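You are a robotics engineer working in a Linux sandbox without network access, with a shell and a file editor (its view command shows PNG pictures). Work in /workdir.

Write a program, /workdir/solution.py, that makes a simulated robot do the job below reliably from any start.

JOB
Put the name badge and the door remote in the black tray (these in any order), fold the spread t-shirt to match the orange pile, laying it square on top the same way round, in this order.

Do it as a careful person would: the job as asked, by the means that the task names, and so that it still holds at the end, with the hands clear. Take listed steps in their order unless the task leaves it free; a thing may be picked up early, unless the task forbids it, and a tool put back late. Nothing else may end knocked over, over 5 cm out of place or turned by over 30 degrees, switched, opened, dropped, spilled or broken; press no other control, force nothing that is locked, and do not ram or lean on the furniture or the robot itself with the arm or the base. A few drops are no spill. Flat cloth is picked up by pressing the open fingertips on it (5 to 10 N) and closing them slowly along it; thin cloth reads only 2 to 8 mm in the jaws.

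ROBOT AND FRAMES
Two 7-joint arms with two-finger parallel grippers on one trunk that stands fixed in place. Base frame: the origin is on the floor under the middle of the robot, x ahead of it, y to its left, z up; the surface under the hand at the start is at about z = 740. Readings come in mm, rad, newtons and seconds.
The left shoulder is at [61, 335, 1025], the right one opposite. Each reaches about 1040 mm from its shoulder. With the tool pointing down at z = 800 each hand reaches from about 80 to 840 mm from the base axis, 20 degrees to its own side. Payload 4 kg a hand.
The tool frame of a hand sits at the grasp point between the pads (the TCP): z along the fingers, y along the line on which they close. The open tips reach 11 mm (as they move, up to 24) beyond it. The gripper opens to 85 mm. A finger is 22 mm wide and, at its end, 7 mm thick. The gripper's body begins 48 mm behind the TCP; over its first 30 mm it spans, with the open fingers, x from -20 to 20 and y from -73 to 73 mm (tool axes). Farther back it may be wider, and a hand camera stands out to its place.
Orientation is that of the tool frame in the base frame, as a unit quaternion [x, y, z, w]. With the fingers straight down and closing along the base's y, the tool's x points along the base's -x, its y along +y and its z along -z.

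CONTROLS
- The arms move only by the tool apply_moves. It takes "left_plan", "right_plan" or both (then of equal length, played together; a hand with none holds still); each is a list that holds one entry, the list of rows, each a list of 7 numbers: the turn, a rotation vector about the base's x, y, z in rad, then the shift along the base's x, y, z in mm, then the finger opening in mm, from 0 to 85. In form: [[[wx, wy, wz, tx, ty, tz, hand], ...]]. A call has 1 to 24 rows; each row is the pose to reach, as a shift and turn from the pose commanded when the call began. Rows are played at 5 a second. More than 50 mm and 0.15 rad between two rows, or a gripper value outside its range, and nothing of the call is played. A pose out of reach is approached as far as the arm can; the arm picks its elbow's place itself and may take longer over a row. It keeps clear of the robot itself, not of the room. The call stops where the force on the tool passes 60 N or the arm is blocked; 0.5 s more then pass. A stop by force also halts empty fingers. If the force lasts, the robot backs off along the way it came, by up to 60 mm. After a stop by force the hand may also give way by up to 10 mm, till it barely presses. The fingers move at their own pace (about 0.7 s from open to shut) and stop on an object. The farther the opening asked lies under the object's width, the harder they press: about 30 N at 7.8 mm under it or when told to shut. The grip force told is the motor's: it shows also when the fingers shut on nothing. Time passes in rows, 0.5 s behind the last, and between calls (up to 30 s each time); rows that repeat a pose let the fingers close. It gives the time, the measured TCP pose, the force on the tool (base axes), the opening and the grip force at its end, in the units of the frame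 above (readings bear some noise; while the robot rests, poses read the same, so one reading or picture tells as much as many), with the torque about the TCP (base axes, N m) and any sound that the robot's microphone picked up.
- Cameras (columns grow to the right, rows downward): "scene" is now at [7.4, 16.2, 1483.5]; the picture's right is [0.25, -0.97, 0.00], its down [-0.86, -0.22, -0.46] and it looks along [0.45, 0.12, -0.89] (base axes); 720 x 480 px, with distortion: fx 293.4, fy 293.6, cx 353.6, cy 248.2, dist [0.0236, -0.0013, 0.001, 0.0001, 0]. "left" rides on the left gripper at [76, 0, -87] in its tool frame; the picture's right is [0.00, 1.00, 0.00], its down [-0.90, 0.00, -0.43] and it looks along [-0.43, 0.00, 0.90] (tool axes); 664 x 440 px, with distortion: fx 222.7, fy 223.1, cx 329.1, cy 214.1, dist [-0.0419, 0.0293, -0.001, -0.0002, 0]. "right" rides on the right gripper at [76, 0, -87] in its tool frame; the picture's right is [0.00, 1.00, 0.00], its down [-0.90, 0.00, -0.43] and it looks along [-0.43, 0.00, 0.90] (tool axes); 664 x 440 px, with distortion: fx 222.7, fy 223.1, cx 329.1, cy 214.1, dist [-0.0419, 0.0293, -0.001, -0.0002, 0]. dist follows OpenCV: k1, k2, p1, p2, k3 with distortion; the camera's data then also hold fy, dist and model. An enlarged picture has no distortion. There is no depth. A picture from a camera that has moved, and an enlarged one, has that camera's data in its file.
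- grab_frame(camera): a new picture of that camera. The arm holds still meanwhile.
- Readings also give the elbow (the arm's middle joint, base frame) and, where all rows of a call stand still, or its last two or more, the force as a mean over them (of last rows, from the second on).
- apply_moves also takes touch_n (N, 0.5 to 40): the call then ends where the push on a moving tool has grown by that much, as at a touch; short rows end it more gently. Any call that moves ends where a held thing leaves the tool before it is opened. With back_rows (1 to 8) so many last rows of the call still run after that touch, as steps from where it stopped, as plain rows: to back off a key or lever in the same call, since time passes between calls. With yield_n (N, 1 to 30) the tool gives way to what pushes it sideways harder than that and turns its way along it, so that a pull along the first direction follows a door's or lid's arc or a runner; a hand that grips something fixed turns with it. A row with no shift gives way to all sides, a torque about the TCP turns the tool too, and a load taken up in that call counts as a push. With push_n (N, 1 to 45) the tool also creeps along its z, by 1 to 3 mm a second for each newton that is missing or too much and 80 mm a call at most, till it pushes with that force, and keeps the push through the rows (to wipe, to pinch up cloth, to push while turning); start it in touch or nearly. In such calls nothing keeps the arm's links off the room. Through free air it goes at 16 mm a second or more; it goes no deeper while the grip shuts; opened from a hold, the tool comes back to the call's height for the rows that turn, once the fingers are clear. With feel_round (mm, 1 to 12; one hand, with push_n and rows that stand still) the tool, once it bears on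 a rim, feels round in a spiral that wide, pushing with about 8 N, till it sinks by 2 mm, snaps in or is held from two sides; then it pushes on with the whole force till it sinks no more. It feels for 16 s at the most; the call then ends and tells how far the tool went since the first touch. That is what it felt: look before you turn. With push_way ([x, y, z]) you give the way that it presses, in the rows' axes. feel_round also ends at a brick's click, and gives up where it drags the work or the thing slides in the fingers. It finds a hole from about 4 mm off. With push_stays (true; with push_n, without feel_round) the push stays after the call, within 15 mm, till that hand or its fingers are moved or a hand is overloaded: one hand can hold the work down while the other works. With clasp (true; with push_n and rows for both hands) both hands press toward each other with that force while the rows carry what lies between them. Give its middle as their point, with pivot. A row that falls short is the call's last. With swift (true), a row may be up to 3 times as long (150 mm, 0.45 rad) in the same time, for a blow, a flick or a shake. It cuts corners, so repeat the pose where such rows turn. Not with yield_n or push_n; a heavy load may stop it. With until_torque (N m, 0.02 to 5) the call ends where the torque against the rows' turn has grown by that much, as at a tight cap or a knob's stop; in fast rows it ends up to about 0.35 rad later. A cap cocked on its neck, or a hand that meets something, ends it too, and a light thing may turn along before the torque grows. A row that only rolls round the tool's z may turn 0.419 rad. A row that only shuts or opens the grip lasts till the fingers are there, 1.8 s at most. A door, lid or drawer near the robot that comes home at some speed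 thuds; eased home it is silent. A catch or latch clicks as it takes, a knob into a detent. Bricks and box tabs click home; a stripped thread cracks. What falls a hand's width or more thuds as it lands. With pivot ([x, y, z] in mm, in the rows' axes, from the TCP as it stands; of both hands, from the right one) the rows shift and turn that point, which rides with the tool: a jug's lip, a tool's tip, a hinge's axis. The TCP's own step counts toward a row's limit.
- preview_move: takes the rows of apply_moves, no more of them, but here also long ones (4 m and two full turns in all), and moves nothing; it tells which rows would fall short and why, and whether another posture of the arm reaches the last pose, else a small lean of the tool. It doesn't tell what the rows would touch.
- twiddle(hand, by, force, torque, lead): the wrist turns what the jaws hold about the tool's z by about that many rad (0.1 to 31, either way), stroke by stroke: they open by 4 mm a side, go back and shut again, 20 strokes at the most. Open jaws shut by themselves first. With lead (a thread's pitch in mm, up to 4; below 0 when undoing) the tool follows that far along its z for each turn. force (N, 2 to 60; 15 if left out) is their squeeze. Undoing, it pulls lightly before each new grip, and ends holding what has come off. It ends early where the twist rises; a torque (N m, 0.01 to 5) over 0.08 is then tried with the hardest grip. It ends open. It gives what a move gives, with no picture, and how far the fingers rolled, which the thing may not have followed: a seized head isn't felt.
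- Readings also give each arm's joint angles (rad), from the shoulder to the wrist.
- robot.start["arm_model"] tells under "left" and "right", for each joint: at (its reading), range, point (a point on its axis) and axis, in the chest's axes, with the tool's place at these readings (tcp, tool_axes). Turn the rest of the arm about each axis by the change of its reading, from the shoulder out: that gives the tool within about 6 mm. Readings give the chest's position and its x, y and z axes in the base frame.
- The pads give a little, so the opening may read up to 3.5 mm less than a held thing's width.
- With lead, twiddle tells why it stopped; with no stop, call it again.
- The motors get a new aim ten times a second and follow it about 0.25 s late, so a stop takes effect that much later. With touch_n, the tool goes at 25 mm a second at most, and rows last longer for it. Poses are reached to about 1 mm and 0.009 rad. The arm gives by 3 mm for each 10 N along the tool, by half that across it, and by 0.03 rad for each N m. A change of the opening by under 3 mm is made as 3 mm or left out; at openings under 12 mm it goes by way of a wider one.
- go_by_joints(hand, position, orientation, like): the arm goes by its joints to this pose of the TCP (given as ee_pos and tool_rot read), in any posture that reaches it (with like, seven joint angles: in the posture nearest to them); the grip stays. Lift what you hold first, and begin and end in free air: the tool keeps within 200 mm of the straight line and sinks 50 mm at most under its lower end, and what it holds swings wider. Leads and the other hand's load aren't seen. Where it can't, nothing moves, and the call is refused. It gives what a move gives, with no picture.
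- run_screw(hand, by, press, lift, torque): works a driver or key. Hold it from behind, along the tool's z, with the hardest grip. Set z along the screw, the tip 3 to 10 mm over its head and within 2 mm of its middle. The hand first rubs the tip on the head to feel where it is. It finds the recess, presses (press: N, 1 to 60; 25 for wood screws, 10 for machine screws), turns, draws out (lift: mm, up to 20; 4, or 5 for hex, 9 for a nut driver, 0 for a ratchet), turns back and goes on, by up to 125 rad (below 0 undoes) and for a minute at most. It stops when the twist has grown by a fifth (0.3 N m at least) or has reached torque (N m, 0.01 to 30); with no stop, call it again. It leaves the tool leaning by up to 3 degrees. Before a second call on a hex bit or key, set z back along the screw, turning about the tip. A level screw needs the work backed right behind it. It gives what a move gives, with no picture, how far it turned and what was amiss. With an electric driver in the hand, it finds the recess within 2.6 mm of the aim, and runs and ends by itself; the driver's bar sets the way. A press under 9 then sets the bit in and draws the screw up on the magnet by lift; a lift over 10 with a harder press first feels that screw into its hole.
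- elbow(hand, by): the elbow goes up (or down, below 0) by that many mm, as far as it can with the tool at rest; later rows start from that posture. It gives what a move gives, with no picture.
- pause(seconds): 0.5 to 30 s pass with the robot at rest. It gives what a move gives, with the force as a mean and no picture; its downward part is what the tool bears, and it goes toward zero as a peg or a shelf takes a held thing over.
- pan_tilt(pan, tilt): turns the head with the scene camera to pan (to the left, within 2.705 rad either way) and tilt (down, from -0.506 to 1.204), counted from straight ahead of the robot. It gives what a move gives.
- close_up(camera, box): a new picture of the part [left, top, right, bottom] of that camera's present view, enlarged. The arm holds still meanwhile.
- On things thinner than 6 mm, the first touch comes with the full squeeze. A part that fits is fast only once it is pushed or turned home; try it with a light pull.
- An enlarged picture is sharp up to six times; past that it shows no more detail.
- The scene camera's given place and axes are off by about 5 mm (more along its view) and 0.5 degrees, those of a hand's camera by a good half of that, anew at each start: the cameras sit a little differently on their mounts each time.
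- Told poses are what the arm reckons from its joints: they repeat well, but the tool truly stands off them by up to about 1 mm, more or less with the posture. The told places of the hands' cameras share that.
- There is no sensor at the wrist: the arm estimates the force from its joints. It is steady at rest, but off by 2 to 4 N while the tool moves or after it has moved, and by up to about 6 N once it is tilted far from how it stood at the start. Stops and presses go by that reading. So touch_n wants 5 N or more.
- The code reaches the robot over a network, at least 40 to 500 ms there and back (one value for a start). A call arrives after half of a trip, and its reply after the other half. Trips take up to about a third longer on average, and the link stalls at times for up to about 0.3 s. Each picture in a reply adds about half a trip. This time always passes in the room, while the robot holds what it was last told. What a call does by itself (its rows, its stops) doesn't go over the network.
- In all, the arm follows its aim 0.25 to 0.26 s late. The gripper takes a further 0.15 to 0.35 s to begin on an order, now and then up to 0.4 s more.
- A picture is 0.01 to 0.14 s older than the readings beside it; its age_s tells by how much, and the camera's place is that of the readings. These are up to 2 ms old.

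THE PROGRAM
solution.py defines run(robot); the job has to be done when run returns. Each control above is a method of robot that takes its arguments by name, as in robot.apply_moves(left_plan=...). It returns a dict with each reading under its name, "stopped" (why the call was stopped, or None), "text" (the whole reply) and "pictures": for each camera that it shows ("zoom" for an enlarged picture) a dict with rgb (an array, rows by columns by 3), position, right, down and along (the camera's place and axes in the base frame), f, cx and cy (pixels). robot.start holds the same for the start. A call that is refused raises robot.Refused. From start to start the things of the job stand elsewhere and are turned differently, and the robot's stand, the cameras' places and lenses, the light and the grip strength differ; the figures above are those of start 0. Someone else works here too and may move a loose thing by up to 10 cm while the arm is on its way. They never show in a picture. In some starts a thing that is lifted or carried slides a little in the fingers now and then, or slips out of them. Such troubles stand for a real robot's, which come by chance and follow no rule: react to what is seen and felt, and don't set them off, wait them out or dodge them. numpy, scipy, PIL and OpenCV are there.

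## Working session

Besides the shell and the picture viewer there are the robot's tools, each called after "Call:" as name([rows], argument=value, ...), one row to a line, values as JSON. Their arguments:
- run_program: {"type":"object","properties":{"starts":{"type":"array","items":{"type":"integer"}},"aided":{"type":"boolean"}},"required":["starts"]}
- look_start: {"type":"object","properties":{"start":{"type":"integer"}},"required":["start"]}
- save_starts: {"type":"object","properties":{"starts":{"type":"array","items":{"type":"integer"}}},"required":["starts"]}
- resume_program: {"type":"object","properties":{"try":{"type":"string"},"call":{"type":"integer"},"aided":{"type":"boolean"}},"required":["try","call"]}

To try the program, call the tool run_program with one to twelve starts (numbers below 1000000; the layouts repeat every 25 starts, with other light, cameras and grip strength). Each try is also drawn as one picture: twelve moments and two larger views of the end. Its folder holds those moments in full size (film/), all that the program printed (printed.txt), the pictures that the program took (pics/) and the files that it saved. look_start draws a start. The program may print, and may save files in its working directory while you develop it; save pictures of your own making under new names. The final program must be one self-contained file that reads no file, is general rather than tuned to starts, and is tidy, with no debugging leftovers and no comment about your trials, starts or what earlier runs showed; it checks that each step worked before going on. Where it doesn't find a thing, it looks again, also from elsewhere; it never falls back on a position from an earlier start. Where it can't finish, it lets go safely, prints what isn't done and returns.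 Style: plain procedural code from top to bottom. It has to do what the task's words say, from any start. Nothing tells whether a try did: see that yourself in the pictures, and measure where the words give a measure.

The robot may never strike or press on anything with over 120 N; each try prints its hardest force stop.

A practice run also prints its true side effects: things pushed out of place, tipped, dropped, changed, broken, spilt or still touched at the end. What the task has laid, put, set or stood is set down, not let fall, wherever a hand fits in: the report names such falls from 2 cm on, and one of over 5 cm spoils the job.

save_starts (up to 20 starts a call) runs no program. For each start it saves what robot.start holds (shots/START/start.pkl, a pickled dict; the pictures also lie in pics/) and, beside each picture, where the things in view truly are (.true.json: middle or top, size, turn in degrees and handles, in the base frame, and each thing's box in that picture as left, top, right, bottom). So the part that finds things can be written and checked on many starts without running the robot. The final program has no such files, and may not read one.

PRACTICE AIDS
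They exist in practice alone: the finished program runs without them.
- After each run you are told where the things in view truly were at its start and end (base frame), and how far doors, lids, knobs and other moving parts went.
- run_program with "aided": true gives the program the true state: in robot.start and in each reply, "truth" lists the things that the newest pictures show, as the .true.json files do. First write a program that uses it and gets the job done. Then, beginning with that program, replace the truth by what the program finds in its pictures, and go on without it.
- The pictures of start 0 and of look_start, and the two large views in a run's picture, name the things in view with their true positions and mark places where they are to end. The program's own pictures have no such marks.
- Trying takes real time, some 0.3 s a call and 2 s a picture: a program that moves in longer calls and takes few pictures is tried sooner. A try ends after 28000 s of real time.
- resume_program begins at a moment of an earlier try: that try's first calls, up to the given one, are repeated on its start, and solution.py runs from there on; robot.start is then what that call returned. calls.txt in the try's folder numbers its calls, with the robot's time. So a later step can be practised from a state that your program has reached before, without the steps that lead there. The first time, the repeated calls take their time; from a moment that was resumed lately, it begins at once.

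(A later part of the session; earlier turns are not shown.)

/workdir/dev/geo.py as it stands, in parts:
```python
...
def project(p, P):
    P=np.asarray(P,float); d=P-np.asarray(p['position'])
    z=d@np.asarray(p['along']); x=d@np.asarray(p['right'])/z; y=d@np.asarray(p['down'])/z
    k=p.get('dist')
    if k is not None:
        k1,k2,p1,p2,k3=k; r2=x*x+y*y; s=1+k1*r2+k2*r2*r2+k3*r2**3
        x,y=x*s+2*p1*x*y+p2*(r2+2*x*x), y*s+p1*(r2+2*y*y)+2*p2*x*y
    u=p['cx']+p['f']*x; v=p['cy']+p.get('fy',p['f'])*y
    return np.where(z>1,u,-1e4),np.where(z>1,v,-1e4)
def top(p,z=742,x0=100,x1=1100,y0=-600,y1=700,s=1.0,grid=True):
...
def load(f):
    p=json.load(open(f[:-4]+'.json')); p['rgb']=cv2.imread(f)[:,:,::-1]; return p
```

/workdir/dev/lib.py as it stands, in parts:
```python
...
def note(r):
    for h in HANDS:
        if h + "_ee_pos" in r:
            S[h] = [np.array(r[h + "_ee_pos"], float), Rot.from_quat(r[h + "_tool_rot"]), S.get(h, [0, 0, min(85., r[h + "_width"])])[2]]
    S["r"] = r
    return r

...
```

View /workdir/dev/v.png

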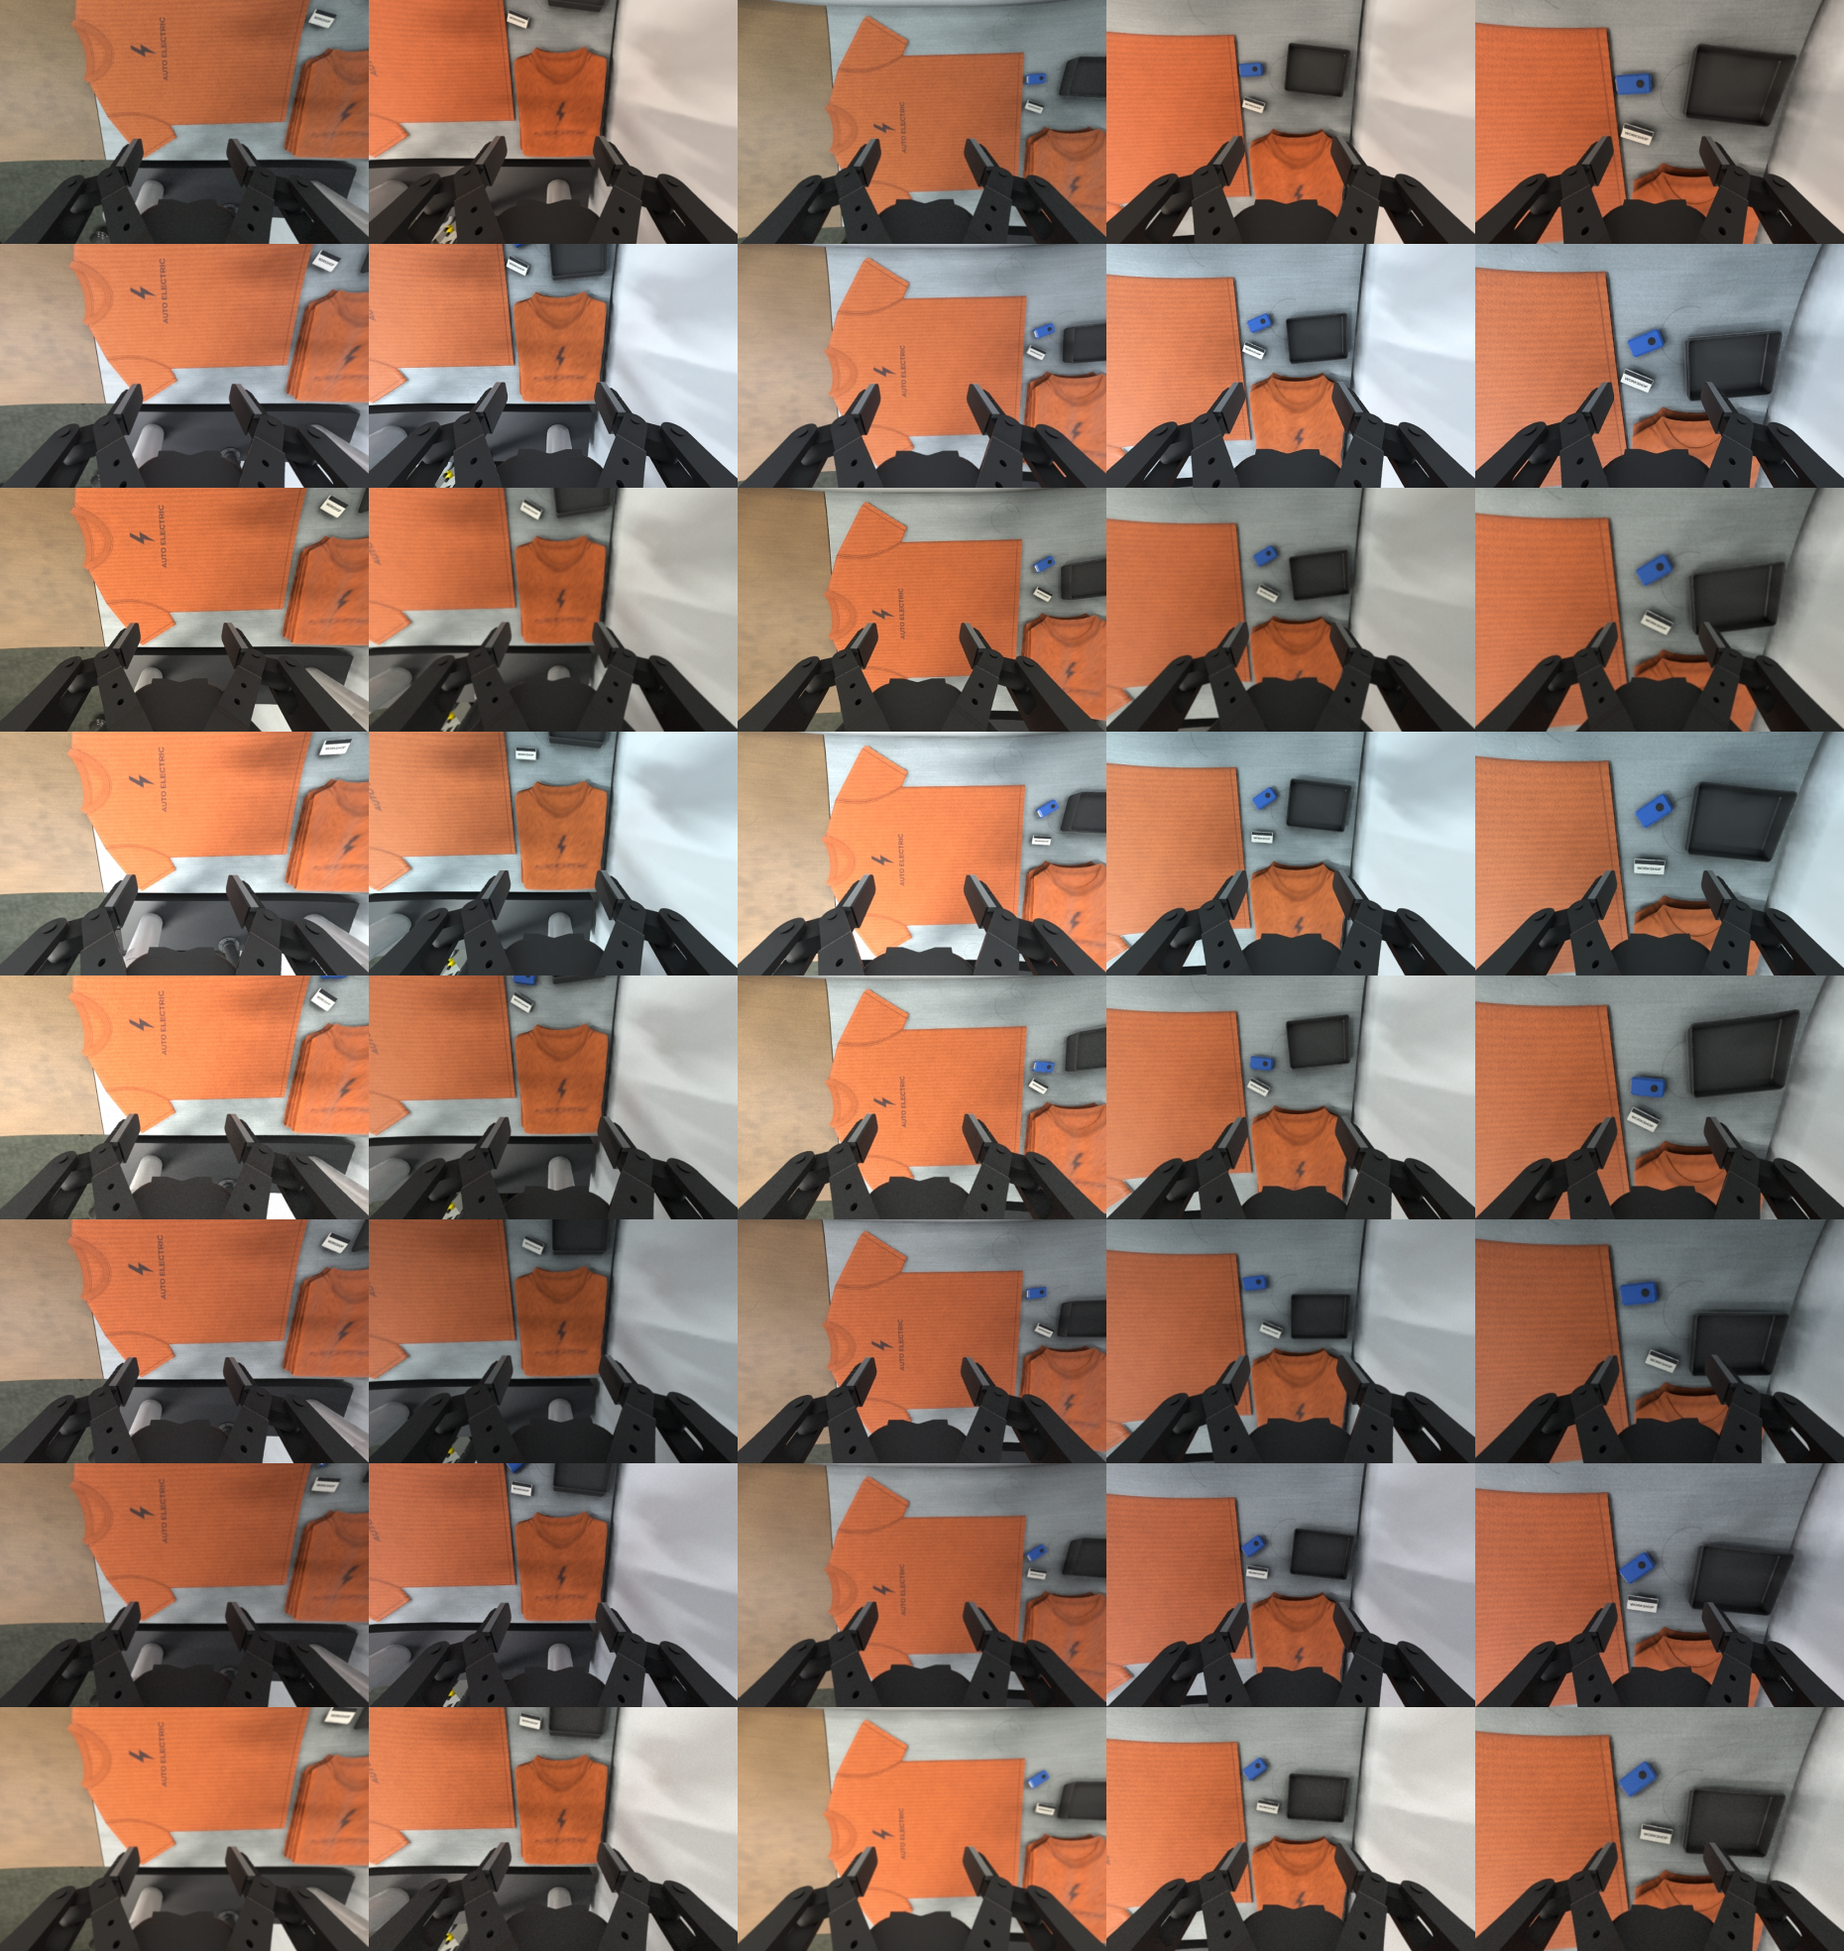

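```bash
cd /workdir; python3 - <<'E'
import sys,glob; sys.path.insert(0,'dev')
from geo import *
ims=[]
for d in sorted(glob.glob('runs/010*')):
    p=load(d+'/pics/012_right.png'); ims.append(top(p,753,590,850,-520,-140,0.8,False))
a=np.vstack([np.hstack(ims[:4]),np.hstack(ims[4:])])
z=[cv2.resize(cv2.imread(d+'/pics/005_left.png')[0:70,530:650],None,fx=3.95,fy=3.95,interpolation=cv2.INTER_CUBIC) for d in sorted(glob.glob('runs/010*'))[:4]]
z=np.hstack(z); z=cv2.resize(z,(a.shape[1],z.shape[0]))
cv2.imwrite('dev/v.png',np.vstack([a,z]))
# colour statistics
fs=sorted(glob.glob('runs/010*/pics/005_left.png'))+sorted(glob.glob('shots/*/pics/000_left.png'))
for f in fs:
    p=load(f); p['rgb']=cv2.GaussianBlur(np.ascontiguousarray(p['rgb']),(0,0),1)
    def st(x0,x1,y0,y1):
        X,Y=np.meshgrid(np.arange(x0,x1,4),np.arange(y0,y1,4)); u,v=project(p,np.stack([X,Y,X*0+742],-1)); ok=(u>0)&(u<663)&(v>0)&(v<235)
        c=p['rgb'][v[ok].astype(int),u[ok].astype(int)].astype(float); s=(c[:,0]-c[:,1])/c[:,0]
        return np.round(np.percentile(s,[8,50,98]),2) if len(s) else None
    print(f.split('/')[1][-8:],'shirt',st(370,820,-140,440),'wood',st(250,900,540,700),end=' ;' if fs.index(f)%2==0 else '\n')
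E
```

```text
Traceback (most recent call last):
  File "<stdin>", line 5, in <module>
  File "/workdir/dev/geo.py", line 22, in load
    p=json.load(open(f[:-4]+'.json')); p['rgb']=cv2.imread(f)[:,:,::-1]; return p
                ~~~~^^^^^^^^^^^^^^^^
FileNotFoundError: [Errno 2] No such file or directory: 'runs/010_start206/pics/012_right.json'
```

View /workdir/dev/v.png

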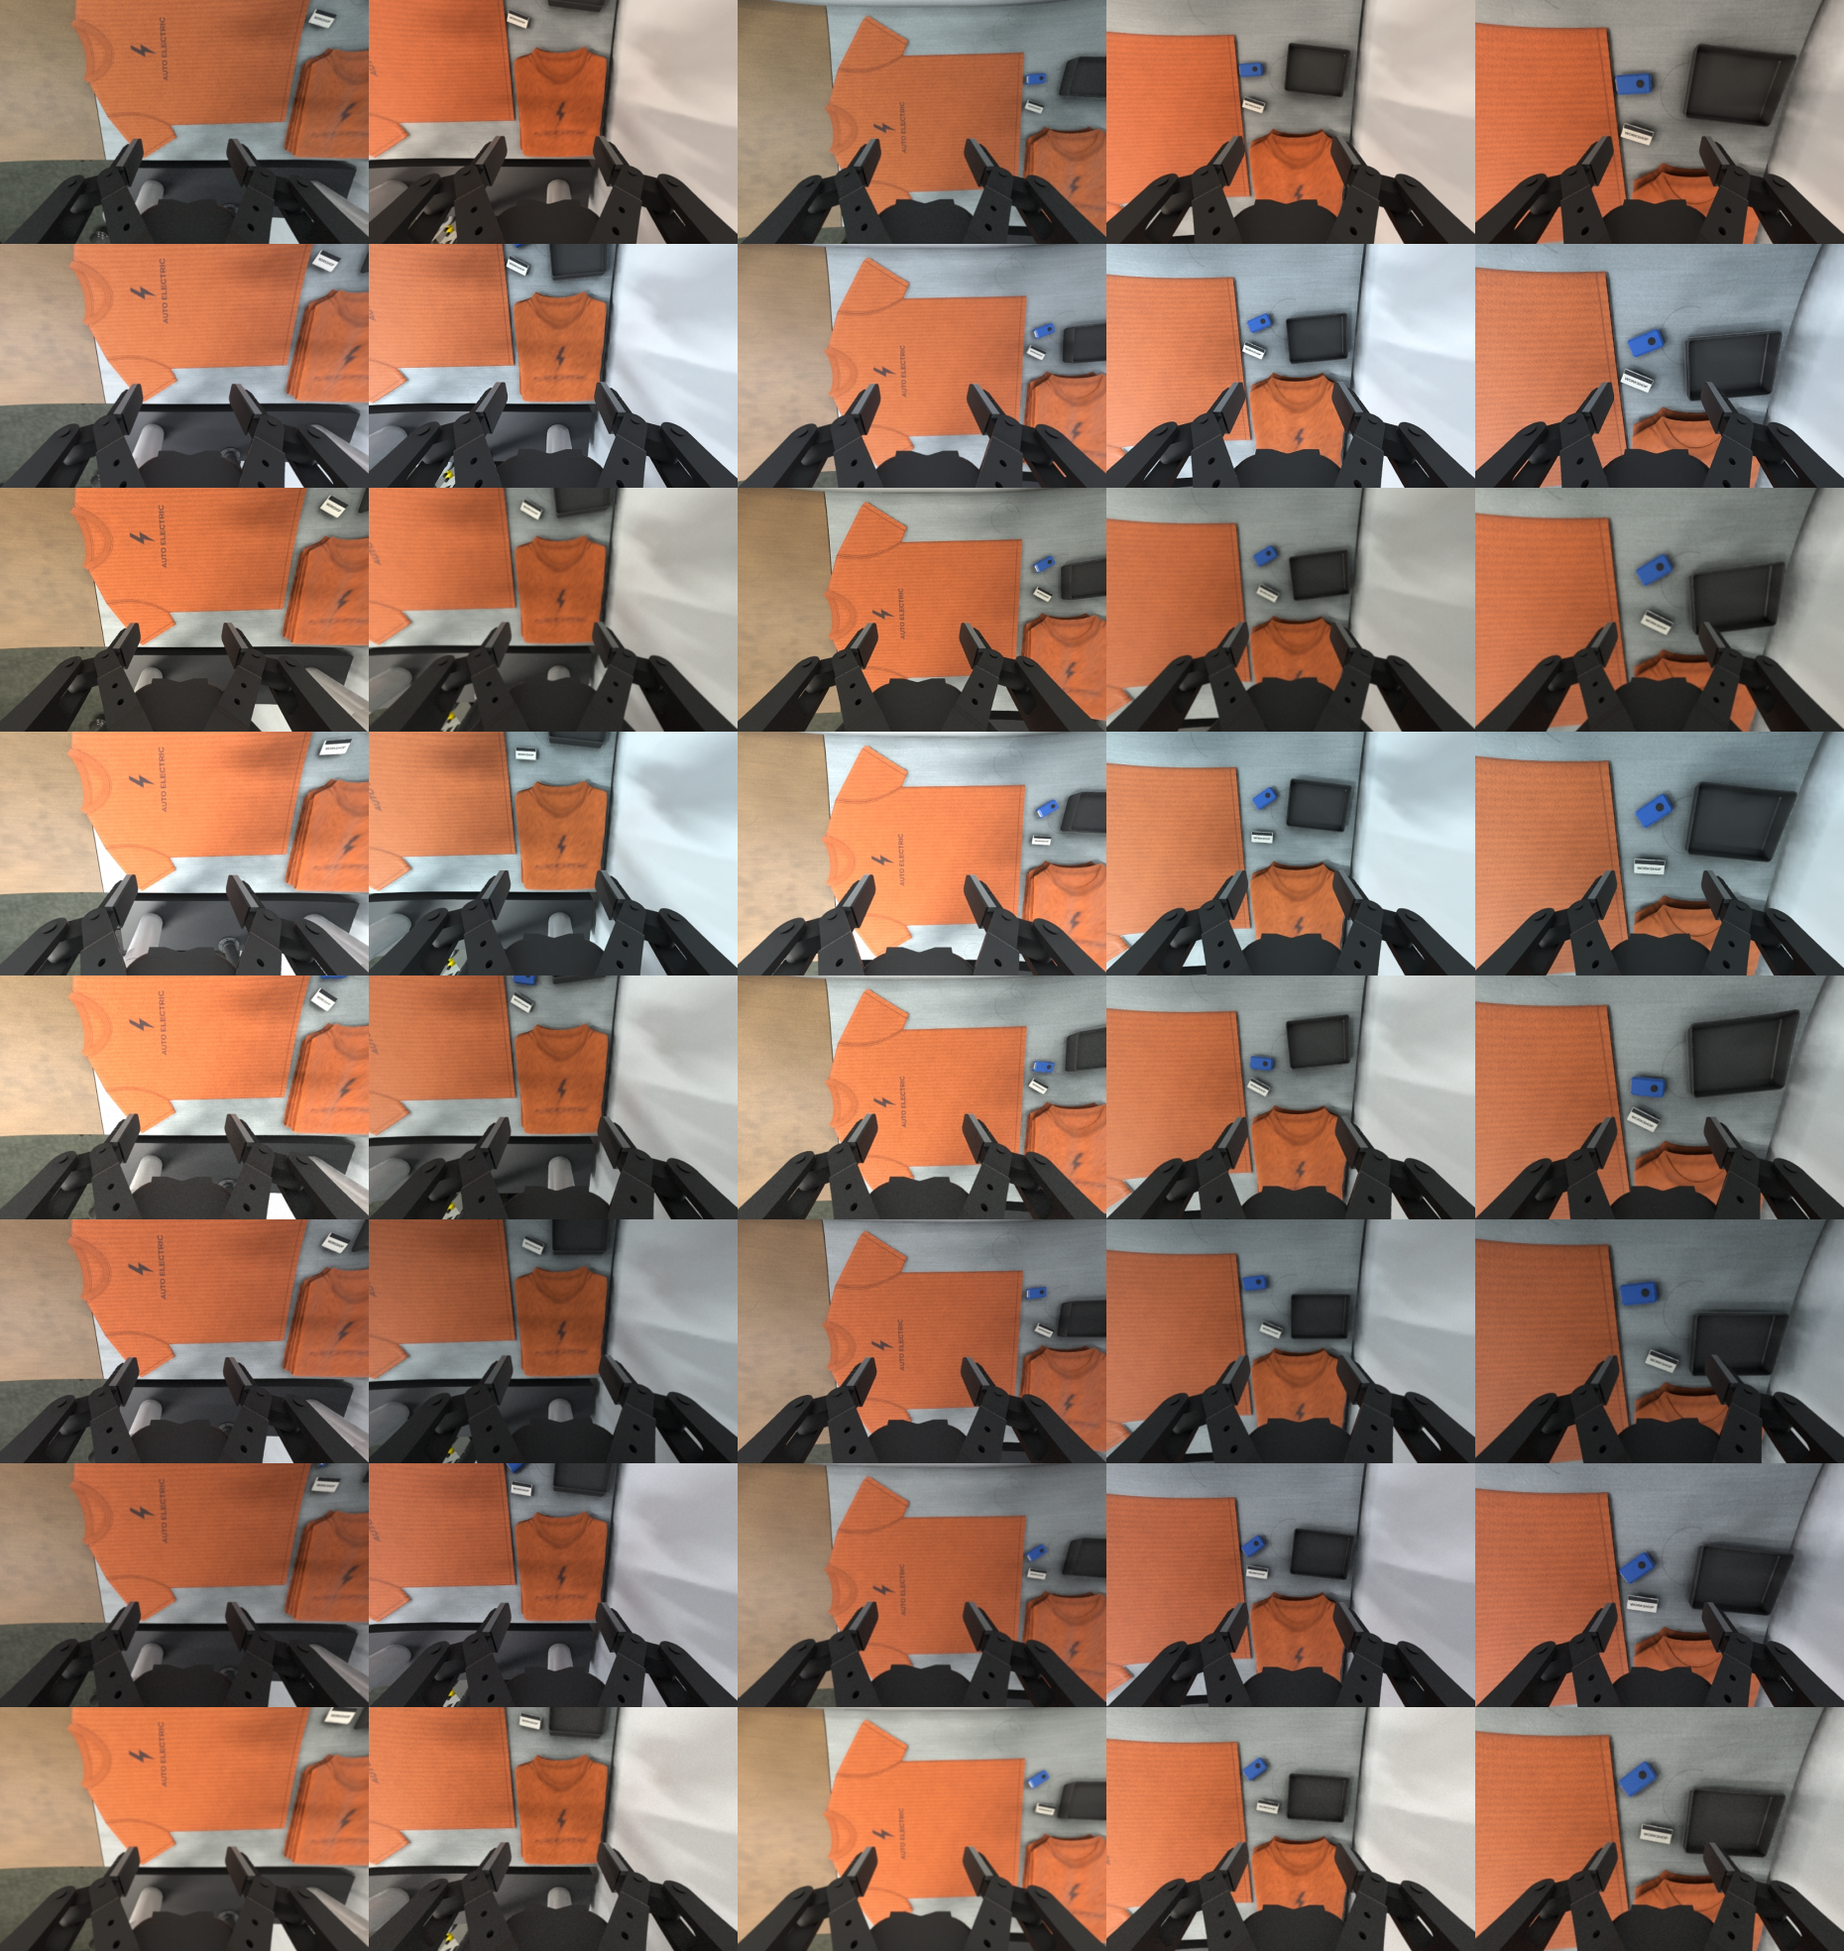

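```bash
cd /workdir; cat >> dev/geo.py <<'E'
import glob
def pics(d, cam='*'):
    return [f for f in sorted(glob.glob(d+f'/pics/*_{cam}.png')) if '/000_' not in f]
E
python3 - <<'E'
import sys,glob; sys.path.insert(0,'dev')
from geo import *
ims=[]
D=sorted(glob.glob('runs/010*'))
for d in D:
    p=load(pics(d,'right')[-1]); ims.append(top(p,753,590,850,-520,-140,0.8,False))
a=np.vstack([np.hstack(ims[:4]),np.hstack(ims[4:])])
z=[cv2.resize(cv2.imread(pics(d,'left')[0])[0:70,530:650],None,fx=3.95,fy=3.95,interpolation=cv2.INTER_CUBIC) for d in D[:4]]
z=np.hstack(z); z=cv2.resize(z,(a.shape[1],z.shape[0]))
cv2.imwrite('dev/v.png',np.vstack([a,z]))
fs=[pics(d,'left')[0] for d in D]+sorted(glob.glob('shots/*/pics/000_left.png'))
for f in fs:
    p=load(f); p['rgb']=cv2.GaussianBlur(np.ascontiguousarray(p['rgb']),(0,0),1)
    def st(x0,x1,y0,y1):
        X,Y=np.meshgrid(np.arange(x0,x1,4),np.arange(y0,y1,4)); u,v=project(p,np.stack([X,Y,X*0+742],-1)); ok=(u>0)&(u<663)&(v>0)&(v<235)
        c=p['rgb'][v[ok].astype(int),u[ok].astype(int)].astype(float); s=(c[:,0]-c[:,1])/c[:,0]
        return np.round(np.percentile(s,[8,50,98]),2) if len(s) else None
    print(f.split('/')[1][-8:],'shirt',st(370,820,-140,440),'wood',st(250,900,540,700),end=' ;' if fs.index(f)%2==0 else '\n')
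E
```

```text
start102 shirt [0.42 0.43 0.45] wood [0.1  0.11 0.14] ;start206 shirt [0.41 0.43 0.45] wood [0.11 0.13 0.15]
start307 shirt [0.45 0.46 0.48] wood [0.15 0.16 0.2 ] ;start410 shirt [0.34 0.39 0.44] wood [0.12 0.14 0.15]
start513 shirt [0.35 0.41 0.46] wood [0.13 0.14 0.17] ;start616 shirt [0.45 0.46 0.48] wood [0.13 0.15 0.19]
start722 shirt [0.46 0.47 0.49] wood [0.14 0.16 0.2 ] ;start824 shirt [0.45 0.46 0.48] wood [0.16 0.17 0.2 ]
0 shirt [0.45 0.48 0.49] wood [0.16 0.18 0.2 ] ;1 shirt [0.43 0.45 0.46] wood [0.12 0.14 0.17]
10 shirt [0.45 0.47 0.49] wood [0.17 0.18 0.2 ] ;11 shirt [0.4  0.43 0.45] wood [0.11 0.13 0.15]
12 shirt [0.44 0.47 0.49] wood [0.2  0.21 0.23] ;13 shirt [0.45 0.47 0.48] wood [0.14 0.17 0.2 ]
14 shirt [0.36 0.43 0.46] wood [0.14 0.16 0.17] ;15 shirt [0.45 0.47 0.48] wood [0.16 0.18 0.2 ]
16 shirt [0.39 0.44 0.46] wood [0.14 0.15 0.16] ;17 shirt [0.4  0.42 0.44] wood [0.1  0.11 0.13]
18 shirt [0.44 0.47 0.48] wood [0.15 0.17 0.18] ;19 shirt [0.45 0.49 0.5 ] wood [0.19 0.21 0.23]
2 shirt [0.43 0.45 0.46] wood [0.12 0.14 0.16] ;20 shirt [0.45 0.46 0.47] wood [0.14 0.16 0.19]
21 shirt [0.44 0.46 0.48] wood [0.15 0.17 0.19] ;22 shirt [0.42 0.44 0.45] wood [0.1  0.12 0.15]
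23 shirt [0.39 0.42 0.43] wood [0.08 0.1  0.12] ;24 shirt [0.44 0.46 0.47] wood [0.14 0.16 0.19]
3 shirt [0.43 0.45 0.47] wood [0.14 0.16 0.18] ;4 shirt [0.39 0.43 0.45] wood [0.12 0.13 0.15]
5 shirt [0.44 0.46 0.48] wood [0.15 0.17 0.19] ;6 shirt [0.44 0.46 0.48] wood [0.13 0.15 0.17]
7 shirt [0.42 0.44 0.45] wood [0.1  0.12 0.15] ;8 shirt [0.41 0.44 0.45] wood [0.09 0.12 0.14]
9 shirt [0.42 0.45 0.47] wood [0.13 0.15 0.17] ;
```

View /workdir/dev/v.png

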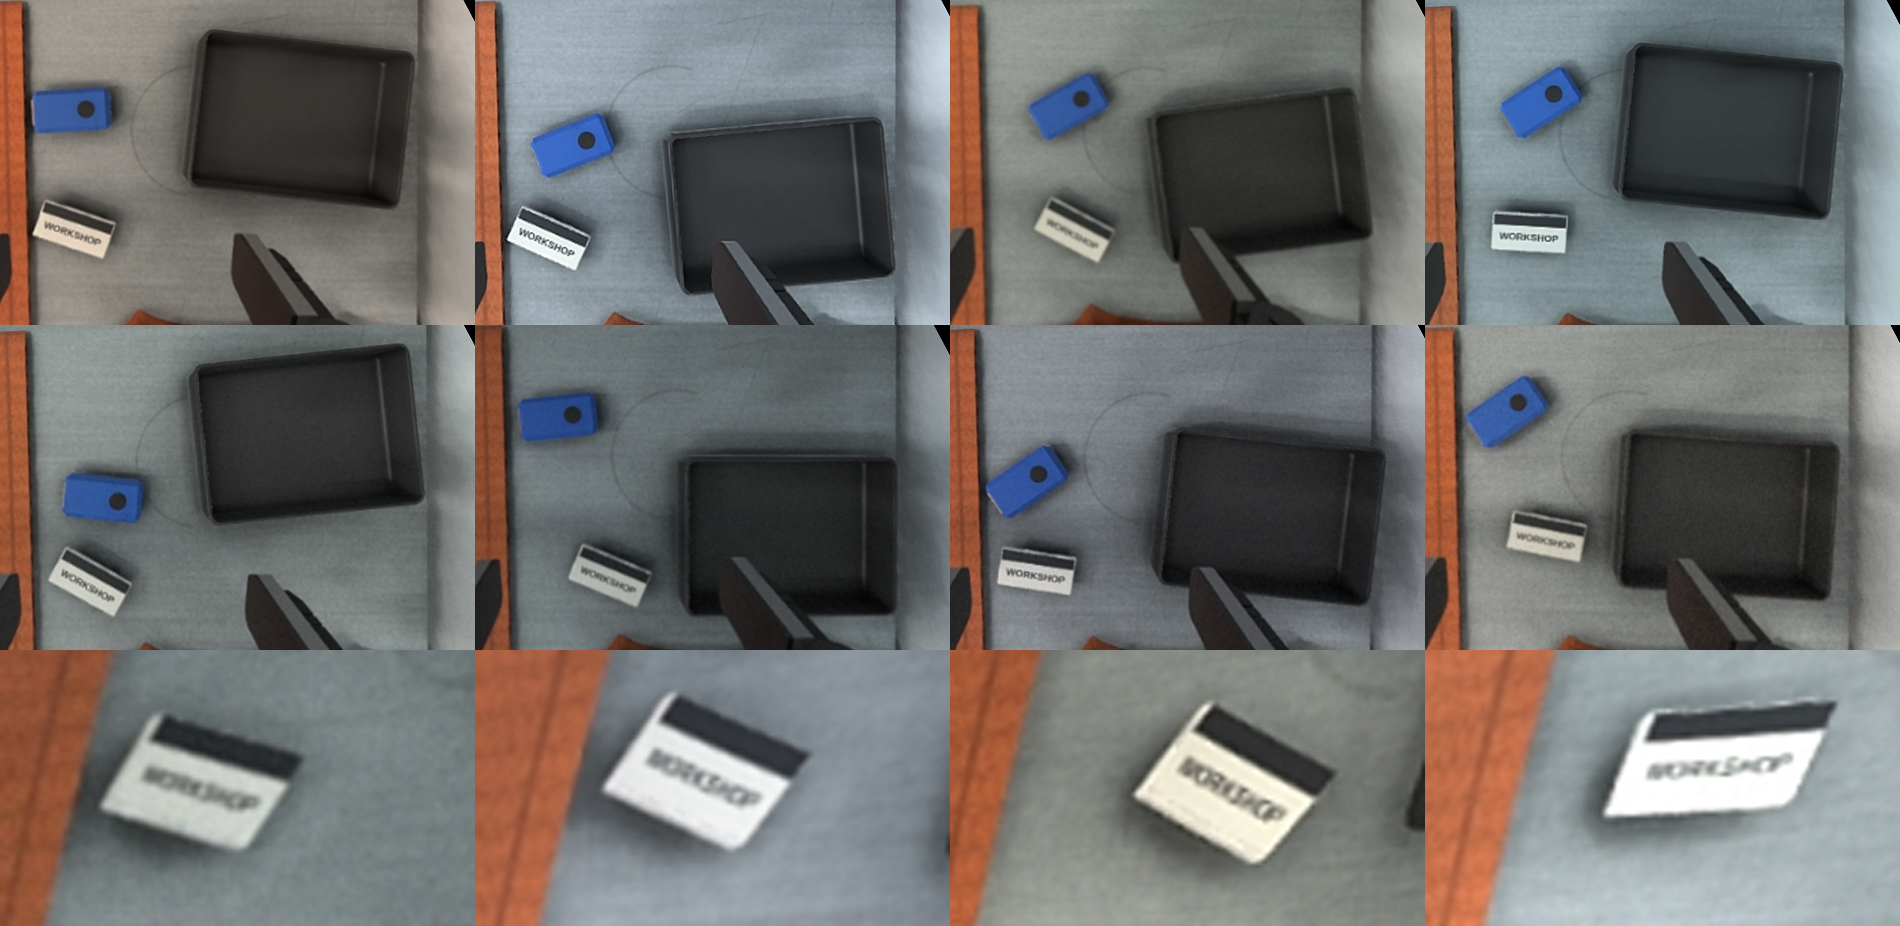

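```bash
cd /workdir; cat > dev/main.py <<'E'
"""Put the name badge and the door remote in the tray, then fold the t-shirt onto the pile.

The shirt is folded in two goes, each time pinched with both hands on the line that becomes
a crease. First it is lifted by the waist and laid down with its lower half underneath. Then
it is lifted by one side and laid on the pile to and fro, which folds both sides under.

Lengths are in mm and angles in degrees, in the base frame. A heading is a direction on the
table. A pose is (place of the shut fingertips, rotation of the tool, opening). A box is a
dict with middle, heading, length and width.
"""
import cv2
import numpy as np
from scipy.spatial.transform import Rotation

TABLE = 740.0
HANDS = ("left", "right")
SHOULDER = {"left": np.array([61.0, 335.0, 1025.0]), "right": np.array([61.0, -335.0, 1025.0])}
ELBOW_UP = [0.2, 0.1, 0.0, 1.8, 0.0, 1.1, 0.0]
TIP = 23.0  # from the TCP to the shut fingertips
HAND = 333.0  # from the fingertips to the wrist
REACH = 722.0  # from the shoulder to the wrist
OPEN = 85.0
FINGER_WIDTH, FINGER_THICKNESS = 22.0, 7.0

BADGE_WIDTH, BADGE_HEIGHT = 30.0, 12.0
REMOTE_HEIGHT = 16.0
TRAY_HEIGHT, TRAY_WALL, TRAY_FLOOR = 28.0, 5.0, 4.0
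TWO_LAYERS, FOUR_LAYERS = 2.0, 5.6  # the least that so much pinched cloth reads in the jaws

MAP_CORNER, MAP_SIZE = np.array([170, -530]), (860, 1260)  # the table, drawn at 1 mm a pixel
SEARCH_SPOTS = [(700, -300), (600, -200), (820, -250), (420, -300), (700, 0), (420, 0)]

readings = {}
openings = {}


class Failure(Exception):
    """The job cannot go on."""


# ---------------------------------------------------------------- geometry

def towards(heading):
    return np.array([np.cos(np.radians(heading)), np.sin(np.radians(heading))])


def heading_of(vector):
    return float(np.degrees(np.arctan2(vector[1], vector[0])))


def fold_angle(angle, lowest, period=180.0):
    return (angle - lowest) % period + lowest


def point_of(box, ahead, left):
    """The point so far ahead and to the left of a box's middle."""
    return box["middle"] + ahead * towards(box["heading"]) + left * towards(box["heading"] + 90)


def seen_from(box, points):
    """How far points lie ahead and to the left of a box's middle."""
    offsets = np.asarray(points) - box["middle"]
    return offsets @ towards(box["heading"]), offsets @ towards(box["heading"] + 90)


def outline_of(box):
    steps = np.linspace(-0.5, 0.5, 5)
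    return np.array([point_of(box, a * box["length"], b * box["width"])
                     for a in steps for b in steps if 0.5 in (abs(a), abs(b))])


def outside(box, points):
    """How far each point lies outside a box; below 0 inside it."""
    ahead, left = seen_from(box, points)
    return np.maximum(abs(ahead) - box["length"] / 2, abs(left) - box["width"] / 2)


def attitude(heading, sideways=0.0, back=0.0):
    """Fingers down, closing across the heading, with the camera ahead and the wrist leaning
    to the left (sideways) and against the heading (back)."""
    lean = Rotation.from_euler("ZXY", [heading, -sideways, -back], degrees=True)
    return lean * Rotation.from_quat([1, 0, 0, 0])


def lean_to_reach(hand, place, z, heading):
    """The least lean of the wrist to its shoulder that reaches a place: (sideways, back)."""
    away = place - SHOULDER[hand][:2]
    for lean in np.arange(0.0, 45.0):
        out = np.linalg.norm(away) - HAND * np.sin(np.radians(lean))
        up = z + HAND * np.cos(np.radians(lean)) - SHOULDER[hand][2]
        if np.hypot(out, up) < REACH:
            ahead, left = towards(heading_of(away) - heading)
            return -lean * left, lean * ahead
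    raise Failure("a place is out of reach")


# ---------------------------------------------------------------- moving

def pose_of(hand):
    turn = Rotation.from_quat(readings[hand + "_tool_rot"])
    return np.array(readings[hand + "_ee_pos"]) + turn.apply([0, 0, TIP]), turn, openings[hand]


def tcp_of(pose):
    return pose[0] - pose[1].apply([0, 0, TIP])


def raised(pose, by):
    return pose[0] + [0, 0, by], pose[1], pose[2]


def opened(pose, opening):
    return pose[0], pose[1], opening


def play(robot, rows, **options):
    """Play rows, each a pose for one or both hands. Gives the reason of a stop, or None."""
    for first in range(0, len(rows), 24):
        part = rows[first:first + 24]
        plans = {}
        for hand in part[0]:
            now = pose_of(hand)
            plans[hand + "_plan"] = [[[*(row[hand][1] * now[1].inv()).as_rotvec().tolist(),
                                       *(tcp_of(row[hand]) - tcp_of(now)).tolist(),
                                       float(row[hand][2])] for row in part]]
            openings[hand] = part[-1][hand][2]
        readings.update(robot.apply_moves(**plans, **options))
        if readings["stopped"]:
            return readings["stopped"]
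    return None


def try_move(robot, *goals, step=45.0, **options):
    """Go through goals in straight lines, both hands in step. Gives the reason of a stop."""
    rows, last = [], {hand: pose_of(hand) for hand in goals[0]}
    for goal in goals:
        shifts = {hand: goal[hand][0] - last[hand][0] for hand in goal}
        turns = {hand: (goal[hand][1] * last[hand][1].inv()).as_rotvec() for hand in goal}
        count = 1 + int(max(max(np.linalg.norm(shifts[hand]) / step,
                                np.linalg.norm(turns[hand]) / 0.12) for hand in goal))
        for share in np.arange(1, count + 1) / count:
            rows.append({hand: (last[hand][0] + share * shifts[hand],
                                Rotation.from_rotvec(share * turns[hand]) * last[hand][1],
                                goal[hand][2]) for hand in goal})
        last = goal
    return play(robot, rows, **options)


def move(robot, *goals, step=45.0):
    stop = try_move(robot, *goals, step=step)
    if stop:
        raise Failure(f"a move was stopped: {stop}")
    for hand, pose in goals[-1].items():
        if np.linalg.norm(pose_of(hand)[0] - pose[0]) > 20:
            raise Failure(f"the {hand} hand fell short of its goal")


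def set_fingers(robot, hands, opening):
    play(robot, [{hand: opened(pose_of(hand), opening) for hand in hands}] * 2)


def rise(robot, hands, by):
    move(robot, {hand: raised(pose_of(hand), by) for hand in hands})


def lookout(spot, height):
    """The pose in which a hand's camera has a spot of the table in clear view from a height."""
    back = float(np.interp(spot[0], [300, 850], [10, 24]))
    turn = attitude(0, 0, back)
    camera = np.array([spot[0] - height * np.tan(np.radians(back - 7.5)), spot[1], TABLE + height])
    return camera + turn.apply([-76, 0, 87 + TIP]), turn, OPEN


def take_posture(robot, hand, pose):
    """Go to a pose in free air with the elbow up, where it is clear of the room."""
    readings.update(robot.go_by_joints(hand=hand, position=tcp_of(pose).tolist(),
                                       orientation=pose[1].as_quat().tolist(), like=ELBOW_UP))
    if readings["stopped"]:
        raise Failure(f"a move was stopped: {readings['stopped']}")


def photograph(robot, hand):
    return robot.grab_frame(camera=hand)["pictures"][hand]


def look(robot, hand, spot, height):
    move(robot, {hand: lookout(spot, height)})
    return photograph(robot, hand)


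# ---------------------------------------------------------------- seeing

def top_view(picture, z):
    """A hand camera's picture drawn on the level z of the map, and where it shows that level."""
    x, y = np.meshgrid(MAP_CORNER[0] + np.arange(MAP_SIZE[0]), MAP_CORNER[1] + np.arange(MAP_SIZE[1]))
    rays = np.dstack([x, y, np.full(x.shape, z)]) - picture["position"]
    depth = np.maximum(rays @ picture["along"], 1.0)
    a = np.clip(rays @ picture["right"] / depth, -2, 2)
    b = np.clip(rays @ picture["down"] / depth, -2, 2)
    k1, k2, p1, p2, k3 = picture.get("dist", np.zeros(5))
    r = a * a + b * b
    bulge = 1 + r * (k1 + r * (k2 + r * k3))
    column = picture["cx"] + picture["f"] * (a * bulge + 2 * p1 * a * b + p2 * (r + 2 * a * a))
    row = picture["cy"] + picture.get("fy", picture["f"]) * (b * bulge + p1 * (r + 2 * b * b) + 2 * p2 * a * b)
    rgb = cv2.GaussianBlur(np.asarray(picture["rgb"], np.float32), (0, 0), 0.7)
    clear_of_fingers = (b < 0.12) | ((abs(a) < 0.27) & (b < 0.5))
    seen = clear_of_fingers & (r < 3) & (row > 1) & (column > 1) & (column < rgb.shape[1] - 2)
    view = cv2.remap(rgb, column.astype(np.float32), row.astype(np.float32), cv2.INTER_LINEAR)
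    return view + 1.0, seen


def joined_view(pictures, z):
    """Top views joined, each place taken from the camera that stood most nearly over it."""
    rows, columns = np.indices(MAP_SIZE[::-1])
    joined = np.ones((*rows.shape, 3), np.float32)
    nearest = np.full(rows.shape, np.inf)
    for picture in pictures:
        view, seen = top_view(picture, z)
        x, y = np.asarray(picture["position"])[:2] - MAP_CORNER
        distance = np.hypot(columns - x, rows - y)
        better = seen & (distance < nearest)
        joined[better], nearest[better] = view[better], distance[better]
    return joined, np.isfinite(nearest)


def morph(image, operation, size):
    disc = cv2.getStructuringElement(cv2.MORPH_ELLIPSE, (size, size))
    return cv2.morphologyEx(image.astype(np.uint8), operation, disc)


def patches(mask, seen, least_width):
    """The outlines of a mask's patches that are wholly in view, each with the box round it."""
    mask = morph(mask & seen, cv2.MORPH_OPEN, least_width)
    well_seen = morph(np.pad(seen[1:-1, 1:-1], 1), cv2.MORPH_ERODE, 5)
    found = []
    for contour in cv2.findContours(mask, cv2.RETR_EXTERNAL, cv2.CHAIN_APPROX_NONE)[0]:
        middle, (length, width), heading = cv2.minAreaRect(contour)
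        if width > length:
            length, width, heading = width, length, heading + 90
        if width > 0 and well_seen[contour[:, 0, 1], contour[:, 0, 0]].mean() > 0.99:
            found.append({"middle": MAP_CORNER + middle, "heading": heading, "length": length + 1,
                          "width": width + 1, "fill": cv2.contourArea(contour) / (length * width),
                          "outline": MAP_CORNER + contour[:, 0].astype(float)})
    return found


def sized(boxes, lengths, widths, fill):
    return [box for box in boxes if lengths[0] < box["length"] < lengths[1]
            and widths[0] < box["width"] < widths[1] and box["fill"] > fill]


def mean_over(image, box):
    points = [point_of(box, a * box["length"], b * box["width"])
              for a in np.linspace(-0.45, 0.45, 15) for b in (-0.4, 0, 0.4)]
    columns, rows = np.clip(np.round(points - MAP_CORNER).astype(int), 0, np.subtract(MAP_SIZE, 1)).T
    return float(image[rows, columns].mean())


def is_orange(view):
    return view[..., 1] < 0.71 * view[..., 0]


def is_blue(view):
    return (view[..., 0] < 0.58 * view[..., 2]) & (view[..., 1] < 0.78 * view[..., 2])


def see_remote(picture):
    (low, seen), (high, _) = top_view(picture, TABLE + 5), top_view(picture, TABLE + REMOTE_HEIGHT)
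    boxes = sized(patches(is_blue(low) & is_blue(high), seen, 5), (42, 80), (12, 48), 0.7)
    return max(boxes, key=lambda box: box["length"] * box["width"], default=None)


def see_badge(picture):
    """A small white plate. The dark stripe along one of its long edges is part of it."""
    view, seen = top_view(picture, TABLE + BADGE_HEIGHT)
    white = morph(np.minimum(view.min(axis=2), 255), cv2.MORPH_CLOSE, 7).astype(np.float32)
    ground = morph(white, cv2.MORPH_OPEN, 41).astype(np.float32)
    brightest = morph(white, cv2.MORPH_DILATE, 25).astype(np.float32)
    mask = (white > 1.2 * ground + 5) & (white > 0.6 * brightest + 0.4 * ground)
    boxes = sized(patches(mask, seen, 9), (48, 70), (14, 37), 0.75)
    if not boxes:
        return None
    badge = max(boxes, key=lambda box: mean_over(white - ground, box))
    beside = {side: mean_over(view.mean(axis=2), dict(
        badge, middle=point_of(badge, 0, side * (badge["width"] / 2 + 4)), width=3)) for side in (1, -1)}
    stripe = max(BADGE_WIDTH - badge["width"], 0) * min(beside, key=beside.get)
    return dict(badge, middle=point_of(badge, 0, stripe / 2), width=badge["width"] + abs(stripe))


def see_tray(picture):
    """The squarest dark patch of a tray's size, whatever the light."""
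    (low, seen), (high, _) = top_view(picture, TABLE + 2), top_view(picture, TABLE + TRAY_HEIGHT)
    brightness = np.maximum(low.max(axis=2), high.max(axis=2))
    table = np.median(brightness[seen & ~is_orange(low)])
    boxes = [box for share in np.arange(0.3, 0.85, 0.05)
             for box in sized(patches(brightness < share * table, seen, 5), (135, 185), (100, 140), 0.85)]
    return max(boxes, key=lambda box: box["fill"], default=None)


def see_shirt(pictures):
    """The largest orange patch as a box that starts at its longest straight edge (the hem or
    the waist fold) and is headed to the collar; its width is that of the body."""
    view, seen = joined_view(pictures, TABLE + 4)
    boxes = sized(patches(is_orange(view), seen, 5), (440, 900), (280, 850), 0.55)
    if not boxes:
        return None
    patch = max(boxes, key=lambda box: box["length"] * box["width"])
    outline = patch["outline"]
    corners = cv2.approxPolyDP(outline.astype(np.float32), 10, True)[:, 0]
    start, end = max(zip(corners, np.roll(corners, 1, axis=0)), key=lambda ends: np.linalg.norm(ends[1] - ends[0]))
    edge = {"middle": (start + end) / 2, "heading": heading_of(end - start) + 90}
    if seen_from(edge, patch["middle"])[0] < 0:
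        edge["heading"] += 180
    ahead, left = seen_from(edge, outline)
    on_edge = (abs(ahead) < 15) & (abs(left) < 0.45 * np.linalg.norm(end - start))
    slope, offset = np.polyfit(left[on_edge], ahead[on_edge], 1)
    edge = {"middle": point_of(edge, offset, 0), "heading": edge["heading"] - np.degrees(np.arctan(slope))}
    ahead, left = seen_from(edge, outline)
    low = (ahead > 15) & (ahead < 50)
    sides = np.median(left[low & (left > 0)]), np.median(left[low & (left < 0)])
    return {"middle": point_of(edge, ahead.max() / 2, np.mean(sides)), "heading": fold_angle(edge["heading"], -180, 360),
            "length": ahead.max(), "width": sides[0] - sides[1], "outline": outline}


def pile_patch(pictures, z):
    view, seen = joined_view(pictures, z)
    boxes = sized(patches(is_orange(view), seen, 5), (280, 480), (200, 380), 0.8)
    return max(boxes, key=lambda box: box["fill"], default=None)


def level_of(pictures, box):
    """The height at which two pictures agree best on what lies within a box."""
    columns, rows = np.round(outline_of(box) - MAP_CORNER).astype(int).T
    inner = cv2.fillConvexPoly(np.zeros(MAP_SIZE[::-1], np.uint8), cv2.convexHull(np.c_[columns, rows]), 1)

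    def agreement(z):
        views = [top_view(picture, z) for picture in pictures]
        shared = (inner > 0) & views[0][1] & views[1][1]
        details = [(view[..., 0] - cv2.GaussianBlur(view[..., 0], (0, 0), 8))[shared] for view, _ in views]
        return np.corrcoef(*details)[0, 1] if shared.sum() > 2000 else -1.0

    rough = max(np.arange(TABLE, TABLE + 130, 10), key=agreement)
    return max(rough + np.arange(-6, 7, 2), key=agreement)


def see_pile(pictures):
    """The pile as a box headed to its collar, with the height of its top."""
    pile = pile_patch(pictures, TABLE + 30)
    if pile is None:
        return None
    top = level_of(pictures[:2], dict(pile, length=0.8 * pile["length"], width=0.7 * pile["width"]))
    pile = pile_patch(pictures, top - 5)
    if pile is None:
        return None
    ahead, left = seen_from(pile, pile["outline"])
    inset = pile["length"] / 2 - abs(ahead)
    across = abs(left) < 0.42 * pile["width"]
    collar_ahead = inset[across & (ahead > 0)].mean() > inset[across & (ahead < 0)].mean()
    heading = pile["heading"] + (0 if collar_ahead else 180)
    return dict(pile, heading=fold_angle(heading, -180, 360), top=top)
E
cat > dev/t1.py <<'E'
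import sys,glob,json,time; sys.path.insert(0,'/workdir/dev')
import geo
from main import *
def truth(d):
    n=int(d.split('start')[1])%25; T={}
    for c in ('right','scene'):
        for t in json.load(open(f'/workdir/shots/{n}/pics/000_{c}.true.json'))['things']:
            T[t['name']]=t
    return T
def f(b,t=None):
    if b is None: return 'NONE'
    s='%.0fx%.0f f%.2f'%(b['length'],b['width'],b.get('fill',0))
    if t: 
        m=t.get('middle') or t.get('top'); s+=' d(%+.0f,%+.0f,%+.0f)'%(*(b['middle']-m[:2]),fold_angle(b['heading']-t.get('yaw_deg',0),-90))
    else: s+=' (%.0f,%.0f,%.1f)'%(*b['middle'],b['heading'])
    return s
if __name__=='__main__':
  for d in sorted(glob.glob('/workdir/runs/010*')):
    T=truth(d); L=[geo.load(x) for x in geo.pics(d,'left')]; R=[geo.load(x) for x in geo.pics(d,'right')]
    if d.endswith('102'): print(T['name badge'])
    t=time.time(); print(d[-3:],'shirt',f(see_shirt(L)),end=' ')
    p=see_pile(R[:2]); print('pile',f(p),p and p['top'],'%.1fs'%(time.time()-t))
    for r in (R[1],R[2],L[1]):
        print('    tray',f(see_tray(r),T['black tray']),'| badge',f(see_badge(r),T['name badge']),'| remote',f(see_remote(r),T['door remote']))
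E
python3 dev/t1.py
```

```text
{'name': 'name badge', 'centre': [663.0, -201.0, 746.0], 'size': [60.0, 30.0, 13.0], 'yaw': -109.0, 'tilt': 0, 'foot_top_z': [740.0, 753.0], 'box': [462, 181, 483, 196]}
102 shirt NONE pile NONE None 0.3sTraceback (most recent call last):
  File "/workdir/dev/t1.py", line 24, in <module>
    print('    tray',f(see_tray(r),T['black tray']),'| badge',f(see_badge(r),T['name badge']),'| remote',f(see_remote(r),T['door remote']))
                     ~^^^^^^^^^^^^^^^^^^^^^^^^^^^^^
  File "/workdir/dev/t1.py", line 14, in f
    m=t.get('middle') or t.get('top'); s+=' d(%+.0f,%+.0f,%+.0f)'%(*(b['middle']-m[:2]),fold_angle(b['heading']-t.get('yaw_deg',0),-90))
                                                                                 ~^^^^
TypeError: 'NoneType' object is not subscriptable
```

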